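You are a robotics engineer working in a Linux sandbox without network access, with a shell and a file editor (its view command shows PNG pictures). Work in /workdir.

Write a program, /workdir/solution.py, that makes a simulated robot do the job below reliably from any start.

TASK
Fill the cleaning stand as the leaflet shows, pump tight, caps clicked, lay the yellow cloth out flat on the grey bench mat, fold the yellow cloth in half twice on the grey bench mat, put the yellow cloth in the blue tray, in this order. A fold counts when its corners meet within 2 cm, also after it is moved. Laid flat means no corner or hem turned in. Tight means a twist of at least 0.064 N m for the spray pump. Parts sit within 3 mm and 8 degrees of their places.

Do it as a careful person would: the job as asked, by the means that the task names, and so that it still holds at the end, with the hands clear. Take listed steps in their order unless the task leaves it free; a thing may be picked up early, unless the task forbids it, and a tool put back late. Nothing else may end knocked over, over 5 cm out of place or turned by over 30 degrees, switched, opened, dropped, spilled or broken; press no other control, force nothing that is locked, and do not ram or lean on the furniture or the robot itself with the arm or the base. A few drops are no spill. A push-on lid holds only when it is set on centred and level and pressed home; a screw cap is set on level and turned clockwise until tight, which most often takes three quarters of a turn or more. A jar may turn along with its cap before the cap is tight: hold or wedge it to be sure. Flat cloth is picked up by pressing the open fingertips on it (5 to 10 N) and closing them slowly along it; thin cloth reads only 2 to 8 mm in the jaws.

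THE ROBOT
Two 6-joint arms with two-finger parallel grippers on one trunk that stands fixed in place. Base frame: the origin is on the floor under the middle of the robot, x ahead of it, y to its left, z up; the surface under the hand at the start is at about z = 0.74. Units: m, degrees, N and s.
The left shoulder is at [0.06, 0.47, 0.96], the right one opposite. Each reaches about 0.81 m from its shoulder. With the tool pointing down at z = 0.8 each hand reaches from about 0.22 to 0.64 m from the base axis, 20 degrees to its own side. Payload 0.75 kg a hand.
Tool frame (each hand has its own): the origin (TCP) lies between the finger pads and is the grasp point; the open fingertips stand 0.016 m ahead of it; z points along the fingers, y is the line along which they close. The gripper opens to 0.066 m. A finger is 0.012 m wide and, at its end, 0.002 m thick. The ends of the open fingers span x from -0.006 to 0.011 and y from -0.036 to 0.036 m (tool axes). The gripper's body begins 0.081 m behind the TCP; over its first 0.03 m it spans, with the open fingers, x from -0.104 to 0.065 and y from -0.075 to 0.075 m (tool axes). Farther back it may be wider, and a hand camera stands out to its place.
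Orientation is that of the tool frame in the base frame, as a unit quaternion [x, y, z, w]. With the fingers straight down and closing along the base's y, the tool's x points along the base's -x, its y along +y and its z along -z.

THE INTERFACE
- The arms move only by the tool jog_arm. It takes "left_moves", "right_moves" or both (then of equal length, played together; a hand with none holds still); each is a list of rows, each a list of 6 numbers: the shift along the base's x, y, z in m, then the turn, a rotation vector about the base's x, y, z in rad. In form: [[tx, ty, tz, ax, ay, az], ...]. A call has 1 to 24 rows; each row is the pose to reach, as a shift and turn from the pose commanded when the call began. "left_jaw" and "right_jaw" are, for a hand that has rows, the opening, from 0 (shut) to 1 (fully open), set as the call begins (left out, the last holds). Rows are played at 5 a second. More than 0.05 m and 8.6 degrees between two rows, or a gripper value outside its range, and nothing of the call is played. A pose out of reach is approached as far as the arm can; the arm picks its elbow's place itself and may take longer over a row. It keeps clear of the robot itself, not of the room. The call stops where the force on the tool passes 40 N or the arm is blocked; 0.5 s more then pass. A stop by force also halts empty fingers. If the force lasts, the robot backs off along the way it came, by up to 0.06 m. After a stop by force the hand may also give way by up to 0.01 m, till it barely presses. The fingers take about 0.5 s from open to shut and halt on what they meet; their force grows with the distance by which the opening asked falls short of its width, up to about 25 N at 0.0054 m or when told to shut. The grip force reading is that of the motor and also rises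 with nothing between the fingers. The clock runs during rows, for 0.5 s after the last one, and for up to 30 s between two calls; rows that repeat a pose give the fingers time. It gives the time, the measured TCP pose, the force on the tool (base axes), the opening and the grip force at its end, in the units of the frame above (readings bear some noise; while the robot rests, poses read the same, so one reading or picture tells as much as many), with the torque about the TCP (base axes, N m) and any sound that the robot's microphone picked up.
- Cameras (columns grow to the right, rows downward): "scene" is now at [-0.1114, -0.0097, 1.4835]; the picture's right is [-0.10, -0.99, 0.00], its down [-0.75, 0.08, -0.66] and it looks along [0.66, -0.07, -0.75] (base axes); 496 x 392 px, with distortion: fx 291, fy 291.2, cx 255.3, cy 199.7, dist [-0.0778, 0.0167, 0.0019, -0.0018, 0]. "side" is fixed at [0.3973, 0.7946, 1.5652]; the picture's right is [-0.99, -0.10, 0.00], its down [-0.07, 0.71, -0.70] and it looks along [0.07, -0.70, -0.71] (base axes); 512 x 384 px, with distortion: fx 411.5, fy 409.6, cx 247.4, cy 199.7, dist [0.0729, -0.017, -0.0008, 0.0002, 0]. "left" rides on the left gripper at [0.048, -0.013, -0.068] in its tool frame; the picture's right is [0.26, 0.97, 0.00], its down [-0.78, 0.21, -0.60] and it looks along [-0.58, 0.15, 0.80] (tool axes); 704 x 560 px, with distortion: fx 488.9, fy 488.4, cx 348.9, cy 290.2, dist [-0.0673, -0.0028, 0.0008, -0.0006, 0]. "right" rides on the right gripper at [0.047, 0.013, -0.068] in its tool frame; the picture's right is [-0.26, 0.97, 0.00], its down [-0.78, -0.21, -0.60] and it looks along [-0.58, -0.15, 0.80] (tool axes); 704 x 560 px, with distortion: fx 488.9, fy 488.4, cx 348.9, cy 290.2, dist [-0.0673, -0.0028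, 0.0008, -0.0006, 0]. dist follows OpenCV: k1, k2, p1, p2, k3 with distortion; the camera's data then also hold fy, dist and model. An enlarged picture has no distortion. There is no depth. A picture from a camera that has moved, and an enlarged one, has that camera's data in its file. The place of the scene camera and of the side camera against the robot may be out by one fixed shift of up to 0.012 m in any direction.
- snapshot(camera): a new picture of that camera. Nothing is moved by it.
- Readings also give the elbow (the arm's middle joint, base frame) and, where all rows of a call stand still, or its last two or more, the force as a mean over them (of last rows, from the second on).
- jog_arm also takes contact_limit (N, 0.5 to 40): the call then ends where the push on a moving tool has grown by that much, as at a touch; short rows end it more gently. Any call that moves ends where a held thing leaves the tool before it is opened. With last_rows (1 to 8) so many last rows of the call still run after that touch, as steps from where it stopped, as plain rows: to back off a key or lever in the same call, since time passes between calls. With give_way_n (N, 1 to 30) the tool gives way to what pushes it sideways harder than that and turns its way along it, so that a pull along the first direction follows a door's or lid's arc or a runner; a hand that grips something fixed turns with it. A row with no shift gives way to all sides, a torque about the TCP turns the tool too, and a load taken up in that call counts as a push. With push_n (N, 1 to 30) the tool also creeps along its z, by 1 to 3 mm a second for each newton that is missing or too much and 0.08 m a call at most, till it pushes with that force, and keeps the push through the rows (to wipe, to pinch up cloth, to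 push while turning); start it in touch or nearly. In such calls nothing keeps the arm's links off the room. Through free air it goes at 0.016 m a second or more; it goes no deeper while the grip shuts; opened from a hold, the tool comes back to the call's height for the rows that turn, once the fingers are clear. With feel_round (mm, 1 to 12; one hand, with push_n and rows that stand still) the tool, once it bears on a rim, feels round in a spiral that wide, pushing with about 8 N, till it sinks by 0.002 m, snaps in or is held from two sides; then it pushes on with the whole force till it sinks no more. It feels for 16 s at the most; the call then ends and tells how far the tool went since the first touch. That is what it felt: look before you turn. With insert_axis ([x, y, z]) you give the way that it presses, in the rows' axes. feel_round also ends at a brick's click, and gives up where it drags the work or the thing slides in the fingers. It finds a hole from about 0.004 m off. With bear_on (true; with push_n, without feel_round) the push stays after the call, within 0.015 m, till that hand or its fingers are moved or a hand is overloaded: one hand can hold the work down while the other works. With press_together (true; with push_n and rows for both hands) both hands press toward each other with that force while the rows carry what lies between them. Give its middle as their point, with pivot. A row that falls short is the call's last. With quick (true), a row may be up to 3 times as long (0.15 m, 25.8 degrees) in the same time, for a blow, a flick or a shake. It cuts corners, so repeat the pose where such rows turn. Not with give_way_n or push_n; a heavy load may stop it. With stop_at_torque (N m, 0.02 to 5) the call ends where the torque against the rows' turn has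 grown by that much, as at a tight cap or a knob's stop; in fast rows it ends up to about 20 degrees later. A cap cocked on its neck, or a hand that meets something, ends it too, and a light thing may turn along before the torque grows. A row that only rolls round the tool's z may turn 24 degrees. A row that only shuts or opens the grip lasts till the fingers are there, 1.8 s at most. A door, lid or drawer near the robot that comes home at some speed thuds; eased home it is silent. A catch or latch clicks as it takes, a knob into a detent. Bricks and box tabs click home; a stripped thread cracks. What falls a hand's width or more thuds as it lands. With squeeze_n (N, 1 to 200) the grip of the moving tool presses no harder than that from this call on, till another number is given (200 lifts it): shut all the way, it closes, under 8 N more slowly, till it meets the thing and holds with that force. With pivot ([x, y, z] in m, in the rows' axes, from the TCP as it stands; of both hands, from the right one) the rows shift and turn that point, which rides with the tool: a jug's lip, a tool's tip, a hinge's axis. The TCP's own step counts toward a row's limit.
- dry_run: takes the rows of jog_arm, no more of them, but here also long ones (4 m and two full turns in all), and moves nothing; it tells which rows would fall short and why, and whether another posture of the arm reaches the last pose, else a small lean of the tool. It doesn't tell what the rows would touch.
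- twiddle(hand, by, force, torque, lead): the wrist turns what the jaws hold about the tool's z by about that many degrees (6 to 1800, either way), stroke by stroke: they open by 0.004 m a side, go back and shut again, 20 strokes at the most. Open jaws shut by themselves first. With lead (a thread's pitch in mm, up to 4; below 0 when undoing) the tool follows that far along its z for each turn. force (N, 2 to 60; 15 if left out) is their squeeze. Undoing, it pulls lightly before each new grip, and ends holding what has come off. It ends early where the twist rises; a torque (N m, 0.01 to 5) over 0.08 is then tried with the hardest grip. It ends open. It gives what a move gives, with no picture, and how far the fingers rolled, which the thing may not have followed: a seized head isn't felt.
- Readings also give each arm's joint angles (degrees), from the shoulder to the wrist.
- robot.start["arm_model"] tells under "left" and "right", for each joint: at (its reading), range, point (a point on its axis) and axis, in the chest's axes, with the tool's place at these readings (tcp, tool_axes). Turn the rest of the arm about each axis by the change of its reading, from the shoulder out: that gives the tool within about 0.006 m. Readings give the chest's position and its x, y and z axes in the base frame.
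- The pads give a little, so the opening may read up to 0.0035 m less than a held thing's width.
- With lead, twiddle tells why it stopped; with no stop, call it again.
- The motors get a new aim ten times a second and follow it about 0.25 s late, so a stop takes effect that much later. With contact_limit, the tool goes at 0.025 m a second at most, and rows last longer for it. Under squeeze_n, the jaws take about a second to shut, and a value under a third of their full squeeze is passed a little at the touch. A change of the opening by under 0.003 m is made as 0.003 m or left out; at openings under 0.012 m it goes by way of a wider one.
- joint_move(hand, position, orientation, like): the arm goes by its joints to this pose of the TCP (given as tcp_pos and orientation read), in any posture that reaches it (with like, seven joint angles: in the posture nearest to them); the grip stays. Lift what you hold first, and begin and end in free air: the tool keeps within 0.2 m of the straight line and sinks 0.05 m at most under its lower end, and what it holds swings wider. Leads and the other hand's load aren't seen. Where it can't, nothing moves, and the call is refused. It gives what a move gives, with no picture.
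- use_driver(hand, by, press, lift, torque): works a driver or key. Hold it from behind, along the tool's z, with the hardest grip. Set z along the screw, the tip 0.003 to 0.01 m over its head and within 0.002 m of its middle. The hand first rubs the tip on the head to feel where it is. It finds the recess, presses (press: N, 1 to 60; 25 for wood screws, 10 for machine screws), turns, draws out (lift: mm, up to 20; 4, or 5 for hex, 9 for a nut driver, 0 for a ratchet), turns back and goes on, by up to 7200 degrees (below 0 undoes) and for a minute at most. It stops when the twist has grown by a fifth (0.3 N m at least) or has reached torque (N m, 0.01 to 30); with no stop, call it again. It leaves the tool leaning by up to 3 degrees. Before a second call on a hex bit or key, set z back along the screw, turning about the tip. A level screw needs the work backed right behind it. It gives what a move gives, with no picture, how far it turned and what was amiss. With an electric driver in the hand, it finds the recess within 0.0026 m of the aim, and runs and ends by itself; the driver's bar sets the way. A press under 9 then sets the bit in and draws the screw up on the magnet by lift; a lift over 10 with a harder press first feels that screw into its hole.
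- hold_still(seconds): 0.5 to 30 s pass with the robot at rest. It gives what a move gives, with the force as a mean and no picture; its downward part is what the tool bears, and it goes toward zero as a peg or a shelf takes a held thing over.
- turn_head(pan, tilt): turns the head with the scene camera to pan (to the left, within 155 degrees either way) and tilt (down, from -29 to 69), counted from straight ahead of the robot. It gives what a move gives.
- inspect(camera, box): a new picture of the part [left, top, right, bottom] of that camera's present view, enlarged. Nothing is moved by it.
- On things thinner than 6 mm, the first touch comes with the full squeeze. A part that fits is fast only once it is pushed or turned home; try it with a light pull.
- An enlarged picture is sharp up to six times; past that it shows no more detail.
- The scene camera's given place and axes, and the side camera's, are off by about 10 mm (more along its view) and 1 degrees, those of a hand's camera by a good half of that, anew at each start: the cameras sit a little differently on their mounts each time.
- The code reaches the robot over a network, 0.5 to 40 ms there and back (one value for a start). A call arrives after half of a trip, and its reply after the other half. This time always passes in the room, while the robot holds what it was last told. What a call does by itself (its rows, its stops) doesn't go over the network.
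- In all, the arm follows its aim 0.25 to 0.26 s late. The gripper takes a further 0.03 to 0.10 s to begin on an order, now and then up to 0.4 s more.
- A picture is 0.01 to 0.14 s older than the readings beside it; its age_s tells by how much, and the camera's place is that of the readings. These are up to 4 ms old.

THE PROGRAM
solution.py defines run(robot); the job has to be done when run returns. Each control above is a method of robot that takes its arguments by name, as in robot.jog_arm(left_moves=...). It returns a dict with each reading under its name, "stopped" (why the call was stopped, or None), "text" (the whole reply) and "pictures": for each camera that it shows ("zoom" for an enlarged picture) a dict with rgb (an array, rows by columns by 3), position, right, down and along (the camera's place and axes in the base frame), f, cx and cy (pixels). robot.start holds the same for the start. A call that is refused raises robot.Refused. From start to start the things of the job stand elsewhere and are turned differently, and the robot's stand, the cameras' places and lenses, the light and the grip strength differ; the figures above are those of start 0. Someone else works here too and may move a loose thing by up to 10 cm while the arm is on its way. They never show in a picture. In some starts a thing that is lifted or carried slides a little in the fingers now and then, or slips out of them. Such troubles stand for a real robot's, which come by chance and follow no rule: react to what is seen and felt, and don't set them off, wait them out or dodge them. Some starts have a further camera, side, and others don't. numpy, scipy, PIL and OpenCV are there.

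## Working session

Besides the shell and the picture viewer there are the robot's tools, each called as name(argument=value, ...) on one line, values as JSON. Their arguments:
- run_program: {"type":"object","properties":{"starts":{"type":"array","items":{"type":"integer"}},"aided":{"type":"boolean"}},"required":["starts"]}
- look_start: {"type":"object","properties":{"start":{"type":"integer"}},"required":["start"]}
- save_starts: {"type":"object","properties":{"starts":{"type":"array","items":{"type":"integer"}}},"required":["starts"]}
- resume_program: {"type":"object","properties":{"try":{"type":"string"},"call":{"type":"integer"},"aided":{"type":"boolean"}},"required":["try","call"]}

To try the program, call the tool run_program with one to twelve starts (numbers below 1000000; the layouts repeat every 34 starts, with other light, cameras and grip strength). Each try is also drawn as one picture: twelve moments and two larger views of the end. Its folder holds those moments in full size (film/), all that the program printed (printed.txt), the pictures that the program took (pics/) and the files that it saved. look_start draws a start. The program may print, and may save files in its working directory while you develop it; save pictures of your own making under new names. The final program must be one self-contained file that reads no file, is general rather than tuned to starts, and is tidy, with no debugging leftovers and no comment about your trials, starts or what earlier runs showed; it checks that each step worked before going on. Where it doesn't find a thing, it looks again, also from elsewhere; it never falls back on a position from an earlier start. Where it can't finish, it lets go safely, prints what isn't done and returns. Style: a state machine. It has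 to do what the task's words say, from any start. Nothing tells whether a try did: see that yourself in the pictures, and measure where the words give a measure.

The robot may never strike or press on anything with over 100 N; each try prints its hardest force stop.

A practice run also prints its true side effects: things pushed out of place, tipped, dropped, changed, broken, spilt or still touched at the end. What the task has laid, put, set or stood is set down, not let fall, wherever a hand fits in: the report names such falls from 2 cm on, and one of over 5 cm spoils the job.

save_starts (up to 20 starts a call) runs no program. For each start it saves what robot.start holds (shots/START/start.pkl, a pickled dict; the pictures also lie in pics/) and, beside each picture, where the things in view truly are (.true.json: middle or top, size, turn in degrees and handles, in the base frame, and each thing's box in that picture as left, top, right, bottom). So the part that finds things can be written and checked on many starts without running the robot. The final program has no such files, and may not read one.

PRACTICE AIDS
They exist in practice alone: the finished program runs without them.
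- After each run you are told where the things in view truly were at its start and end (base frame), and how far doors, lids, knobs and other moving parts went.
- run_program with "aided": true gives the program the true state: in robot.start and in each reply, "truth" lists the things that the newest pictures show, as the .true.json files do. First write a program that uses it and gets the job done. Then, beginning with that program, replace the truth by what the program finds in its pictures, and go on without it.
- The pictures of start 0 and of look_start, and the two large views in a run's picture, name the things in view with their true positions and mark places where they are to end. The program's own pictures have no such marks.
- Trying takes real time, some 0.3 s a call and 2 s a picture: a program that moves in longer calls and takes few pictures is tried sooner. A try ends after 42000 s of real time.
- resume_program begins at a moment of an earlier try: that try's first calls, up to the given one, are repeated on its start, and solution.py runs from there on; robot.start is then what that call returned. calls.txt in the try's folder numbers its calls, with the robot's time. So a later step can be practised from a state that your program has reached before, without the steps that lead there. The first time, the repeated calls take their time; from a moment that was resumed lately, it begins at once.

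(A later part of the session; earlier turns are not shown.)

```bash
cd /workdir; cat parts/p40_arm.py parts/p90_job.py
```

```text
# ---------------------------------------------------------------- moving the arms

ROW_SHIFT, ROW_TURN, MOST_ROWS = 0.048, 8.3 * DEG, 24
COMPLIANCE = np.array([0.25, 0.14, 0.13, 0.8, 0.8, 5.0]) * DEG  # of each joint, per N m


def straight(hand, start, end, step):
    """Poses on the straight way, turning the way round that the wrist can go."""
    move = start.offset_to(end)
    if length(move[3:]) > 1.5:
        halfway = forward(hand, (inverse(hand, start) + inverse(hand, end)) / 2).R
        move[3:] = min(move[3:], move[3:] - 2 * np.pi * unit(move[3:]),
                       key=lambda way: length(rotvec_of(turn(way / 2) @ start.R @ halfway.T)))
    return [Pose(start.p + move[:3] * s, turn(move[3:] * s) @ start.R) for s in eased(move, step)]


def by_joints(hand, start, end, step):
    """Poses on the way on which all joints turn evenly."""
    first, last = inverse(hand, start), inverse(hand, end)
    move = np.r_[start.offset_to(end)[:3], (last - first)[3:] * 1.2]
    return [forward(hand, first + (last - first) * s) for s in eased(move, step)]


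def eased(move, step):
    """The shares of a move that its rows reach; a fast move ends on a short row."""
    rows = max(length(move[:3]) / step, length(move[3:]) / (7.5 * DEG))
    count = max(1, int(np.ceil(rows)))
    shares = np.arange(1, count + 1) / count
    return np.r_[shares[:-1], 1 - 0.2 / count, 1] if rows > 0.5 and step > 0.015 else shares


def fits_rows(hand, aims):
    """Whether each step between these joint aims is short enough for a row."""
    poses = [forward(hand, aim) for aim in aims]
    steps = np.array([start.offset_to(end) for start, end in zip(poses, poses[1:])])
    return length(steps[:, :3]).max() < ROW_SHIFT and length(steps[:, 3:]).max() < ROW_TURN


class Arm:
    """One arm: where it truly is, and how far its soft, rubbing joints have to be led."""

    def __init__(self, hand, calibration, reply):
        self.hand = hand
        self.calibration = calibration
        self.read(reply)
        self.aim = self.q.copy()
        self.lean = np.zeros(6)
        self.anchored = False

    def read(self, reply):
        self.q = read_joints(self.hand, reply)
        self.width = reply[self.hand + "_grip_width"]
        self.force = np.array(reply[self.hand + "_contact_force"])
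        self.torque = np.array(reply[self.hand + "_wrist_torque"])

    @property
    def pose(self):
        return self.calibration.tool_pose(self.hand, self.q)

    def give(self, q):
        """How far each joint sags under its aim, and the half width of its friction band."""
        _, wrist, tool, axes = chain(self.hand, q)
        lever = (length((wrist - SHOULDER[self.hand])[:2]) + length((tool.p - SHOULDER[self.hand])[:2])) / 2
        hanging = -np.cross(axes[3:5], tool.p - wrist)[:, 2]
        sag = np.array([0, 3.0 * lever - 0.15, 0.4, 1.7 * hanging[0], 1.7 * hanging[1] - 0.05, 0])
        band = np.array([0.2, 0.45 + 1.6 * lever, 0.5, 0.35, 0.3, 0.3])
        return sag * DEG, band * DEG

    def aims_along(self, poses):
        """Joint aims that lead the true tool through the poses."""
        aims, place = [], self.q.copy()
        for pose in poses:
            q = self.calibration.joints_for(self.hand, pose)
            sag, band = self.give(q)
            moves = np.abs(q - place) > 0.25 * DEG
            self.lean = np.where(moves, np.sign(q - place), self.lean * [0.5, 1, 0.8, 0.5, 0.5, 0.5])
            place = np.where(moves, q, place)
            aims.append(q - sag + self.lean * band)
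        return aims

    def resting(self):
        """The aims that keep the arm where it is, with no load on the joints' friction."""
        return self.q - self.give(self.q)[0]

    def pushing(self, force):
        """The change of the joints' aims that makes a blocked tool push with that force."""
        return COMPLIANCE * (force @ jacobian(self.hand, self.q)[:3])


class Cell:
    """The robot with both arms and its cameras."""

    def __init__(self, robot):
        self.robot = robot
        self.calibration = Calibration()
        self.arms = {hand: Arm(hand, self.calibration, robot.start) for hand in HANDS}
        self.lens = dict(robot.start["pictures"])
        self.heard = ""

    def call(self, control, **arguments):
        try:
            reply = getattr(self.robot, control)(**arguments)
        except self.robot.Refused as refusal:
            raise Trouble(f"{control} was refused: {refusal}") from refusal
        for arm in self.arms.values():
            if arm.hand + "_tcp_pos" in reply:
                arm.read(reply)
        self.heard += reply["text"]
        return reply

    def anchor(self, hand, pose):
        """Go there by the joints, through free air; afterwards the commanded pose is known."""
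        arm = self.arms[hand]
        aim = arm.aims_along([pose])[-1]
        commanded = forward(hand, aim)
        self.call("joint_move", hand=hand, position=commanded.p.tolist(), like=readings_of(hand, aim).tolist(),
                  orientation=Rotation.from_matrix(commanded.R).as_quat().tolist())
        arm.aim, arm.anchored = aim, True

    def play(self, aims, jaws=None, **options):
        """Send joint aims, a list for each hand, as rows; returns why the robot stopped, if it did."""
        rows = {hand: [self.arms[hand].aim] for hand in aims}
        for k in range(max(len(own) for own in aims.values())):
            for parts in itertools.count(1):
                legs = {hand: np.linspace(rows[hand][-1], own[min(k, len(own) - 1)], parts + 1) for hand, own in aims.items()}
                if all(fits_rows(hand, leg) for hand, leg in legs.items()):
                    break
            for hand, leg in legs.items():
                rows[hand] += list(leg[1:])
        pending = {hand: own[1:] for hand, own in rows.items()}
        stopped = None
        while any(pending.values()) and not stopped:
            arguments = dict(options)
            for hand in aims:
                arm, batch = self.arms[hand], pending[hand][:MOST_ROWS]
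                start = forward(hand, arm.aim)
                arguments[hand + "_moves"] = [start.offset_to(forward(hand, aim)).tolist() for aim in batch]
                if jaws and hand in jaws:
                    arguments[hand + "_jaw"] = float(np.clip(jaws[hand] / JAW_SPAN, 0, 1))
                arm.aim, pending[hand] = batch[-1], pending[hand][MOST_ROWS:]
            reply = self.call("jog_arm", **arguments)
            stopped = reply["stopped"] or ("a pose was out of reach" if "out of reach" in reply["text"] else None)
        if stopped:
            for hand in aims:
                self.lose_anchor(hand)
        return stopped

    def lose_anchor(self, hand):
        """The robot has changed the arm's aim by itself, to about the one that keeps the arm where it is."""
        arm = self.arms[hand]
        arm.aim, arm.anchored = arm.resting(), False

    def follow(self, paths, jaws=None, **options):
        """Lead the hands through lists of true poses."""
        stopped = self.play({hand: self.arms[hand].aims_along(path) for hand, path in paths.items()}, jaws, **options)
        if stopped:
            raise Trouble("the move was stopped: " + stopped)

    def move(self, hand, pose, step=0.04, jaw=None, **options):
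        self.move_both({hand: pose}, step, None if jaw is None else {hand: jaw}, **options)

    def move_both(self, poses, step=0.04, jaws=None, **options):
        self.follow({hand: straight(hand, self.arms[hand].pose, pose, step) for hand, pose in poses.items()}, jaws, **options)

    def grip(self, jaws, rows=1, **options):
        """Stand still while the fingers go to these openings."""
        self.play({hand: [self.arms[hand].aim] * rows for hand in jaws}, jaws, **options)

    def view(self, camera, around=None, margin=0.0):
        """A new picture, or the part of it around some points, enlarged, with a margin in metres."""
        if around is None:
            picture = self.lens[camera] = self.call("snapshot", camera=camera)["pictures"][camera]
        else:
            whole, points = self.placed(camera, self.lens[camera]), np.reshape(around, (-1, 3))
            pixels = whole.project(points)
            half = np.ptp(pixels, axis=0) / 2 + margin / whole.pixel_size(points.mean(0))
            half = whole.size * np.clip((half / whole.size).max(), 1 / 12, 0.5)
            middle = np.clip((pixels.min(0) + pixels.max(0)) / 2, half, whole.size - half)
            box = np.rint(np.r_[middle - half, middle + half]).astype(int).tolist()
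            picture = self.call("inspect", camera=camera, box=box)["pictures"]["zoom"]
        view = self.placed(camera, picture)
        view.postures = {hand: (arm.q, arm.width) for hand, arm in self.arms.items()}
        self.hide_arms(view)
        return view

    def placed(self, camera, picture):
        basis = given_pose(picture) if camera == "scene" else self.arms[camera].q
        return View(picture, camera, basis, self.calibration.camera_pose(camera, basis))

    def hide_arms(self, view):
        pieces = []
        for hand, (q, width) in view.postures.items():
            pieces += arm_pieces(hand, q + self.calibration.offsets(hand), width)[:6 if hand == view.camera else None]
        hide_pieces(view, [piece - UP * self.calibration.rise for piece in pieces])


def looking_at(hand, place, yaw, target):
    """The tool pose at this place whose camera has the target between and above the fingers."""
    pose = Pose(place, tool_down(yaw))
    for _ in range(3):
        camera = pose * CAMERA_MOUNT[hand]
        pose.R = turn_between(camera.R @ unit([0, -0.08, 1]), unit(target - camera.p)) @ pose.R
    return pose


# ---------------------------------------------------------------- the state machine

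STEPS = [("mount", "spray bottle"), ("mount", "spray pump"), ("tighten", "spray pump"), ("mount", "blue cap"),
         ("click", "blue cap"), ("mount", "dust brush"), ("mount", "swab tube"), ("mount", "green cap"),
         ("click", "green cap"), ("mount", "dust blower")]
CLOTH_STEPS = ["lay the cloth out flat", "fold the cloth", "fold the cloth again", "put the cloth in the tray"]
MOST_TRIES = {"survey": 3, "mount": 11, "tighten": 14, "click": 3, "spread": 24, "fold": 10, "stow": 5, "recover": 40}


def folds_shown(outline):
    """How many neat folds the cloth has by its outline, or None if it has no neat shape."""
    quad = outline.quad()
    sides, fill = sides_of(quad), outline.area / area_of(quad)
    note("  SHAPE", sides * 1e3, length(quad[:2] - quad[2:]) * 1e3, "fill %.3f area %.3f" % (fill, outline.area / 0.09),
         [round(c.quality, 1) for c in outline.corners])
    short, long = sides[::2], sides[1::2]
    square = all(corner_near([outline], point, unit(quad.mean(0) - point), 0.012, 0.5) is not None for point in quad)
    if square and outline.area > 0.93 * CLOTH_SIDE ** 2 and sides.min() > 0.281 and sides.max() < 0.32:
        return 0
    if fill > 0.9 and long.min() > 0.27 and long.max() < 0.325 and short.min() > 0.12 and short.max() < 0.175:
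        return 1
    if fill > 0.88 and sides.min() > 0.115 and sides.max() < 0.185:
        return 2
    return None


class Job:
    """Each state does one thing, checks it and returns the next state; any trouble leads to recover."""

    def __init__(self, robot):
        self.cell = Cell(robot)
        self.bench = Bench(self.cell)
        self.fitter, self.folder = Fitter(self.bench), Folder(self.bench)
        self.tries, self.fastened = Counter(), set()
        self.name, self.transfer, self.outline = None, None, None
        self.searches, self.folds_made, self.cloth_done = 0, 0, 0
        self.resume = self.survey

    def run(self):
        state = self.survey
        while state:
            try:
                note("STATE", state.__name__, self.name)
                state = state()
            except Exception as trouble:
                probe("error", trouble)
                note(f"Trouble in {state.__name__}: {trouble}.")
                state = self.recover if self.may_try("recover") else self.finish

    def may_try(self, action, name=None):
        self.tries[action, name] += 1
        return self.tries[action, name] <= MOST_TRIES[action]

    def is_done(self, action, name):
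        return name in (self.bench.mounted if action == "mount" else self.fastened)

    def survey(self):
        if not self.may_try("survey"):
            return self.finish
        for hand in HANDS:
            self.cell.anchor(hand, PARKED[hand])
        self.bench.survey()
        probe("survey")
        self.resume = self.choose
        return self.choose

    def choose(self):
        """The first step at the stand that is still to be done and may still be tried."""
        self.fastened &= self.bench.mounted
        for action, name in STEPS:
            ready = self.bench.has_seat(name) if action == "mount" else name in self.bench.mounted
            if ready and not self.is_done(action, name) and self.may_try(action, name):
                self.name = name
                return {"mount": self.fetch, "tighten": self.tighten, "click": self.click}[action]
        return self.review_stand

    def review_stand(self):
        """Go on to the cloth if, with the hands out of the way, all that was mounted still shows in its place."""
        mounted = set(self.bench.mounted)
        self.fitter.park()
        self.bench.refresh()
        if self.bench.mounted == mounted:
            self.resume = self.judge_cloth
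        return self.resume

    def fetch(self):
        """Pick the part up; if that hand cannot mount it so, put it where it can be taken better."""
        fitter, bench = self.fitter, self.bench
        if self.name not in bench.things or self.tries["mount", self.name] % 4 == 0:
            return self.search
        fitter.planner.boldness = ramp(self.tries["mount", self.name], 2, 6)
        self.transfer, direct = fitter.plan(self.name)
        between = self.transfer.place.tool * self.transfer.grip.held
        fitter.pick(self.transfer)
        if direct:
            return self.mount
        fitter.set_down(self.transfer.place.tool, between)
        return self.choose

    def search(self):
        """Look for a missing part with the hands' cameras, over another stretch of the mat each time."""
        self.fitter.park()
        self.bench.forget(self.name)
        self.searches += 1
        self.bench.refresh(self.bench.look_round(self.bench.mat_point(0.26, (0.65, 0.2, 0.45, 0.1)[self.searches % 4])))
        if self.name not in self.bench.things:
            raise Trouble(f"the {self.name} is not in sight")
        return self.choose

    def mount(self):
        fitter, name = self.fitter, self.name
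        fitter.carry(self.transfer.place.tool.shifted(UP * (entry_of(name) + 0.025)))
        seat = fitter.insert(fitter.sight_seat, entry_of(name))
        fitter.let_go(self.transfer.grip.opening(0.009))
        fitter.check_mount(name, seat)
        probe("mounted", name)
        if name.endswith("cap") and "snap" in self.cell.heard:
            self.fastened.add(name)
        return self.choose

    def tighten(self):
        fitter = self.fitter
        stuck, down = fitter.tighten(), fitter.screwed_down()
        note("  screwed", stuck, down * 1e3)
        probe("mounted", self.name)
        if stuck and down > THREAD_TRAVEL:
            self.fastened.add(self.name)
        elif stuck:
            fitter.stuck = 1.0
        return self.choose

    def click(self):
        fitter, name = self.fitter, self.name
        clicked = fitter.press_home(name)
        fitter.check_mount(name, self.bench.seat(name))
        probe("mounted", name)
        if clicked:
            self.fastened.add(name)
        return self.choose

    def judge_cloth(self):
        """Look how far the cloth has got; only folds that were made from the flat count."""
        self.outline = self.folder.look(2 ** self.folds_made)
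        probe("judge")
        folds = folds_shown(self.outline)
        overhangs = not cell_values(self.bench.mat, self.outline.points + AHEAD * 0.012).all()
        if folds is None or folds > self.folds_made or folds == 0 and overhangs and self.tries["spread", None] < 10:
            self.cloth_done = self.folds_made = 0
            return self.spread if self.may_try("spread") else self.finish
        self.cloth_done = folds + 1
        if folds < 2:
            return self.fold if self.may_try("fold") else self.finish
        if np.abs(self.bench.things["tray"].pose.local(self.outline.points)[:, :2]).max() < 0.107:
            self.cloth_done = len(CLOTH_STEPS)
            return self.finish
        return self.stow if self.may_try("stow") else self.finish

    def spread(self):
        if self.bench.things["tray"].distance(self.outline.points).min() < 0.02:
            self.bench.find_again("tray")
        self.folder.open_up(self.outline, boldness=min(0.15 * (self.tries["spread", None] - 1), 1.0))
        return self.judge_cloth

    def fold(self):
        """Make the next fold; a cloth that lies where it cannot be folded is laid out anew."""
        folder, quad = self.folder, self.outline.quad()
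        try:
            plan = (folder.plan_first_fold if self.cloth_done == 1 else folder.plan_second_fold)(quad)
        except Trouble as trouble:
            note("  no plan", trouble)
            return self.spread
        self.folds_made = self.cloth_done
        folder.fold(quad, *plan)
        return self.judge_cloth

    def stow(self):
        self.bench.find_again("tray")
        self.folder.stow(self.outline)
        return self.judge_cloth

    def let_go_safely(self):
        self.folder.put_down()
        if self.fitter.load:
            self.fitter.put_back()
        for hand in HANDS:
            self.fitter.withdraw(hand)

    def recover(self):
        """Empty the hands, take them out of the way, and look where things are now."""
        self.let_go_safely()
        if self.resume == self.choose:
            self.bench.refresh()
        return self.resume

    def finish(self):
        try:
            self.let_go_safely()
        except Trouble as trouble:
            note(f"The hands are not clear: {trouble}.")
        left = [f"{action} the {name}" for action, name in STEPS if not self.is_done(action, name)]
        left += CLOTH_STEPS[self.cloth_done:]
        note("Not done: " + ", ".join(left) + "." if left else "The job is done.")


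def run(robot):
    Job(robot).run()
```

```bash
cd /workdir; cat dev/mock.py; diff parts_021/p75_stand.py parts/p75_stand.py | head -120
```

```text
"""kinematic mock robot with a drawn cloth, to catch slips of the pen in the cloth code"""
from t_plan import *
import sys
class Mock:
    class Refused(Exception): pass
    def __init__(s):
        L=read_log('/workdir/runs/013_start1'); s.pics={c:dict(p) for c,p in L[0][1]['pics'].items()}
        s.pics['scene']=[dict(e['pics']['scene']) for n,e in L if n=='snapshot' and 'scene' in e['pics']][0]
        s.size={'scene':(496,392),'left':(704,560),'right':(704,560)}
        s.cmd=dict(PARKED); s.w=dict.fromkeys(HANDS,0.066); s.poly=None; s.t=0; s.n=0; s.truth={}; s.cal=Calibration()
        s.start=s.reply(); s.start['pictures']={c:s.pic(c) for c in s.size}
    def q(s,h):
        q=inverse(h,s.cmd[h]); return q+Arm.give(type('A',(),{'hand':h}),q)[0]
    def reply(s,**k):
        r=dict(stopped=None,text='',pictures={},t=s.t); s.n+=1
        for h in HANDS:
            q=s.q(h); P=forward(h,q); sd=-1 if h=='left' else 1
            r.update({h+'_tcp_pos':P.p,h+'_orientation':Rotation.from_matrix(P.R).as_quat(),h+'_grip_width':s.w[h],h+'_contact_force':[0,0,0],h+'_wrist_torque':[0,0,0],
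              h+'_joint angles':np.array([sd*q[0],q[1]-ELBOW_CRANK,0,q[2]+ELBOW_CRANK,sd*q[3],q[4],sd*q[5]])/DEG})
        r.update(k); return r
    def pic(s,c,box=None):
        p=dict(s.pics[c]); W,H=s.size[c]
        if box:
            k=W/(box[2]-box[0]); p.update(f=p['f']*k,fy=p['f']*k,cx=(p['cx']-box[0])*k,cy=(p['cy']-box[1])*k,dist=np.zeros(5))
        p['rgb']=np.full((H,W,3),128,np.uint8); bs=given_pose(p) if c=='scene' else s.q(c); v=View(p,c,bs,s.cal.camera_pose(c,bs))
        if s.poly is not None:
            pts=np.concatenate([np.linspace(a,b,40) for a,b in zip(s.poly,np.roll(s.poly,-1,0))]); pts=pts[v.pose.local(pts)[:,2]>0.02]
            if len(pts)>2: cv2.fillPoly(p['rgb'],[np.rint(np.clip(v.project(pts),-3000,3000)).astype(np.int32)],(220,190,60))
        return p
    def snapshot(s,camera): return s.reply(pictures={camera:s.pic(camera)})
    def inspect(s,camera,box): return s.reply(pictures={'zoom':s.pic(camera,box)})
    def joint_move(s,hand,position,orientation,like): s.cmd[hand]=Pose(position,Rotation.from_quat(orientation).as_matrix()); s.t+=2; return s.reply()
    def jog_arm(s,**k):
        for h in HANDS:
            if h+'_moves' in k:
                M=np.array(k[h+'_moves']); P=s.cmd[h]; n=len(M); assert n<=24
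                ps=[P]+[Pose(P.p+m[:3],turn(m[3:])@P.R) for m in M]
                for a,b in zip(ps,ps[1:]): d=a.offset_to(b); assert length(d[:3])<0.05 and length(d[3:])<8.6*DEG
                s.cmd[h]=ps[-1]
                if h+'_jaw' in k: s.w[h]=max(0.004,k[h+'_jaw']*0.066)
        s.t+=n/5+0.5; return s.reply()
if __name__=='__main__':
    np.set_printoptions(precision=1,suppress=True,linewidth=200)
    s=int(sys.argv[1]); M=Mock(); J=Job(M); b,tr=layout(s)
    for n in MOUNTS: b.things[n].pose=seat_of(n,b.things[MOUNTS[n][0]])
    J.bench.things,J.bench.mat=b.things,b.mat; F=J.folder; pl=F.work_place()+UP*0.004; X,Y=AHEAD,LEFT
    sol.note=lambda *a:print('%.0f'%M.t,*a) if len(sys.argv)>2 or a[0][:7] in('  SHAPE','  ACTIO','  FOLD','STATE','Trouble') else 0
    def rect(x0,x1,y0,y1): M.poly=np.array([pl+X*x0+Y*y1,pl+X*x0+Y*y0,pl+X*x1+Y*y0,pl+X*x1+Y*y1])
    def probe(tag,*a):
        if tag=='taken' and J.folds_made==1: M.poly=F.strip_places()[0]+UP*0.006
        if tag=='folded' and J.folds_made==2: q=M.poly; M.poly=np.array([(q[0]+q[3])/2,(q[1]+q[2])/2,q[2],q[3]])-X*0.06
        if tag=='laid': rect(0,.297,-.148,.148)
        if tag=='stack down': M.poly=M.poly-M.poly.mean(0)+tr+UP*0.02
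    sol.probe=probe; rect(0.05,0.2,-.14,.14)
    st=J.judge_cloth; k=0
    while st and k<12: print(st.__name__,'%.0f'%M.t,M.n,'cpu %.1f'%time.process_time()); st=st(); k+=1
6c6
< THREAD_TRAVEL, BOTTLE_PLAY = 0.0035, 0.006
---
> THREAD_TURNS, THREAD_TRAVEL, BOTTLE_PLAY = 740 * DEG, 0.0035, 0.006
17c17
<         self.wedge, self.thread_started, self.stuck = 9, False, 0.0
---
>         self.wedge, self.turned, self.stuck = 8, 0.0, 0.0
37c37
<         if direct and direct.cost < 90:
---
>         if direct and direct.cost < 90 + 30 * self.planner.boldness:
277,293c277,291
<     def screwing_stroke(self):
<         """A grip on the pump's collar from above, and the longest clockwise run of tool poses that is clear."""
<         pump, best = self.bench.things["spray pump"], (0, None, None)
<         for lean, bend in itertools.product((0, 8, 16, 24), (24, 16)):
<             handicap = lean / 2 + 24 - bend
<             if best[0] + handicap < 30:
<                 grip = Grip("spray pump", lean * DEG, *COLLAR_GRIP)
<                 tools = [Pose(pump.point(grip.height) - UP * grip.height, rot_z(-yaw)) * grip.held.inverse()
<                          for yaw in np.arange(0, 2 * np.pi, STROKE_STEP)]
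<                 clear = [all(within_reach("left", pose, bend * DEG) and self.bench.arm_room(
<                     "left", pose, grip.opening(0.014), ["spray pump", "spray bottle"]) > 0.003
<                     for pose in (tool, tool * HOVER)) for tool in tools]
<                 for fits, run in itertools.groupby(zip(clear * 2, tools * 2), key=lambda pair: pair[0]):
<                     run = [tool for _, tool in run]
<                     if fits and len(run) > 7 and (len(run) - handicap > best[0] or not best[1]):
<                         best = len(run) - handicap, grip, run
<         if not best[1]:
---
>     def screwing_stroke(self, grip):
>         """The longest clockwise run of tool poses over the pump's collar that is clear; they lean where the arm falls short."""
>         collar, runs = self.bench.things["spray pump"].point(grip.height), []
>         for lean in range(0, 11, 2):
>             leaning = turn(np.cross(UP, unit(at_height(SHOULDER["left"] - collar, 0))) * lean * DEG)
>             tools = [Pose(collar, leaning @ rot_z(-yaw)) * UNTURNED.shifted(-UP * grip.height) * grip.held.inverse()
>                      for yaw in np.arange(0, 2 * np.pi, STROKE_STEP)]
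>             clear = [all(within_reach("left", pose, bend * DEG)
>                          and self.bench.arm_room("left", pose, grip.opening(0.014), ["spray pump", "spray bottle"]) > 0.003
>                          for pose, bend in ((tool, 24), (tool * HOVER, 14))) for tool in tools]
>             for fits, run in itertools.groupby(zip(clear * 2, tools * 2), key=lambda pair: pair[0]):
>                 run = [tool for _, tool in run]
>                 if fits and len(run) > 7:
>                     runs.append((len(run) - 5 * lean, run))
>         if not runs:
295c293
<         return best[1:]
---
>         return max(runs, key=lambda run: run[0])[1]
297,298c295,296
<     def wedging(self, aim):
<         """How the wrist has to be led aside for one finger to jam the bottle in its hole.
---
>     def wedging(self, q, collar):
>         """How the joints have to be led aside at these angles, for one finger to jam the bottle in its hole.
300c298
<         The push goes against the way that the wrist swings, so that it takes from the joints' friction in the force reading.
---
>         The shoulder and the elbow take no part: their friction holds them, and it would swamp the force reading.
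302,305c300,304
<         side = -unit(at_height(forward(self.hand, aim).R[:, 1], 0))
<         wrist = jacobian(self.hand, aim)[:3, 3:5]
<         lead = np.linalg.lstsq(wrist, side * BOTTLE_PLAY, rcond=None)[0] + COMPLIANCE[3:5] * (self.wedge * side @ wrist)
<         return np.r_[0, 0, 0, lead, 0]
---
>         tool, slopes = self.cell.calibration.tool_pose(self.hand, q), jacobian(self.hand, q)[:3]
>         side, drift = unit(at_height(tool.R[:, 1], 0)), tool.world(collar) - self.arm.pose.world(collar)
>         lead = COMPLIANCE * (self.wedge * side @ slopes) * [1, 0, 0, 1, 1, 0]
>         lead[3:5] += np.linalg.lstsq(slopes[:2, 3:5], (side * BOTTLE_PLAY - drift)[:2], rcond=None)[0]
>         return lead
307,308c306,307
<     def twist(self, tools):
<         """Turn the held pump through these poses till it sticks; returns how many it went through.
---
>     def twist(self, grip, count):
>         """Turn the held pump by the wrist, by that many steps or till it sticks; returns how many it made.
312,317c311,316
<         arm, starting, done, stiff, free = self.arm, not self.thread_started, 0, 0, False
<         plain = np.array(arm.aims_along([tool.shifted(-UP * 0.002 * starting) for tool in tools]))
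<         plain += arm.pushing(-UP * 4) * starting
<         aims = [aim + self.wedging(aim) * (ramp(k, 6, 12) if starting else 1) for k, aim in enumerate(plain)]
<         self.thread_started = True
<         while done < len(aims) and stiff < 2:
---
>         arm, starting, done, stiff, free = self.arm, not self.turned, 0, 0, False
>         rest = arm.aims_along([arm.pose.shifted(-UP * 0.002)])[0] + arm.pushing(-UP * 4) if starting else arm.resting()
>         rolls = np.outer(np.arange(count), np.eye(6)[5]) * STROKE_STEP
>         aims = [rest + roll + self.wedging(arm.q + roll, grip.held.world(UP * grip.height)) * (ramp(k, 6, 12) if starting else 1)
>                 for k, roll in enumerate(rolls)]
>         while done < count and stiff < 2:
319a319
>             done, self.turned = done + len(rows), self.turned + len(rows) * STROKE_STEP
321,322c321
<                 self.wedge *= 0.75 if stopped and "force" in stopped else 1
<                 self.stuck += stiff - 0.5 * (free and stiff)
---
>                 self.wedge *= 0.85 if stopped and "force" in stopped else 1
325d323
<             done += len(rows)
327c325
<             note("  twisted", done, "%.2f" % twist, tools[done - 1].offset_to(arm.pose)[:3] * 1e3, arm.force, arm.width)
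---
>             note("  twisted", done, "%.2f" % twist, (arm.pose.p - self.bench.things["spray pump"].point(0.0785)) * 1e3, arm.force, arm.width)
331,332c329,330
<         self.stuck = max(self.stuck + (stiff == 2) - 0.5 * free, 0)
<         self.cell.play({self.hand: [plain[done - 1]]})
---
>         self.stuck = np.clip(self.stuck + (stiff == 2) - 0.5 * free, 0, STUCK_STROKES - (self.turned < THREAD_TURNS))
>         self.cell.play({self.hand: [rest + rolls[done - 1]]})
347c345,346
<         grip, tools = self.screwing_stroke()
---
>         grip = Grip("spray pump", 0, *COLLAR_GRIP)
>         tools = self.screwing_stroke(grip)
349,350c348
<         tools = [tool.shifted(first.p - tools[0].p) for tool in tools]
<         turned = 0
---
>         tools, before = [tool.shifted(first.p - tools[0].p) for tool in tools], self.turned
```

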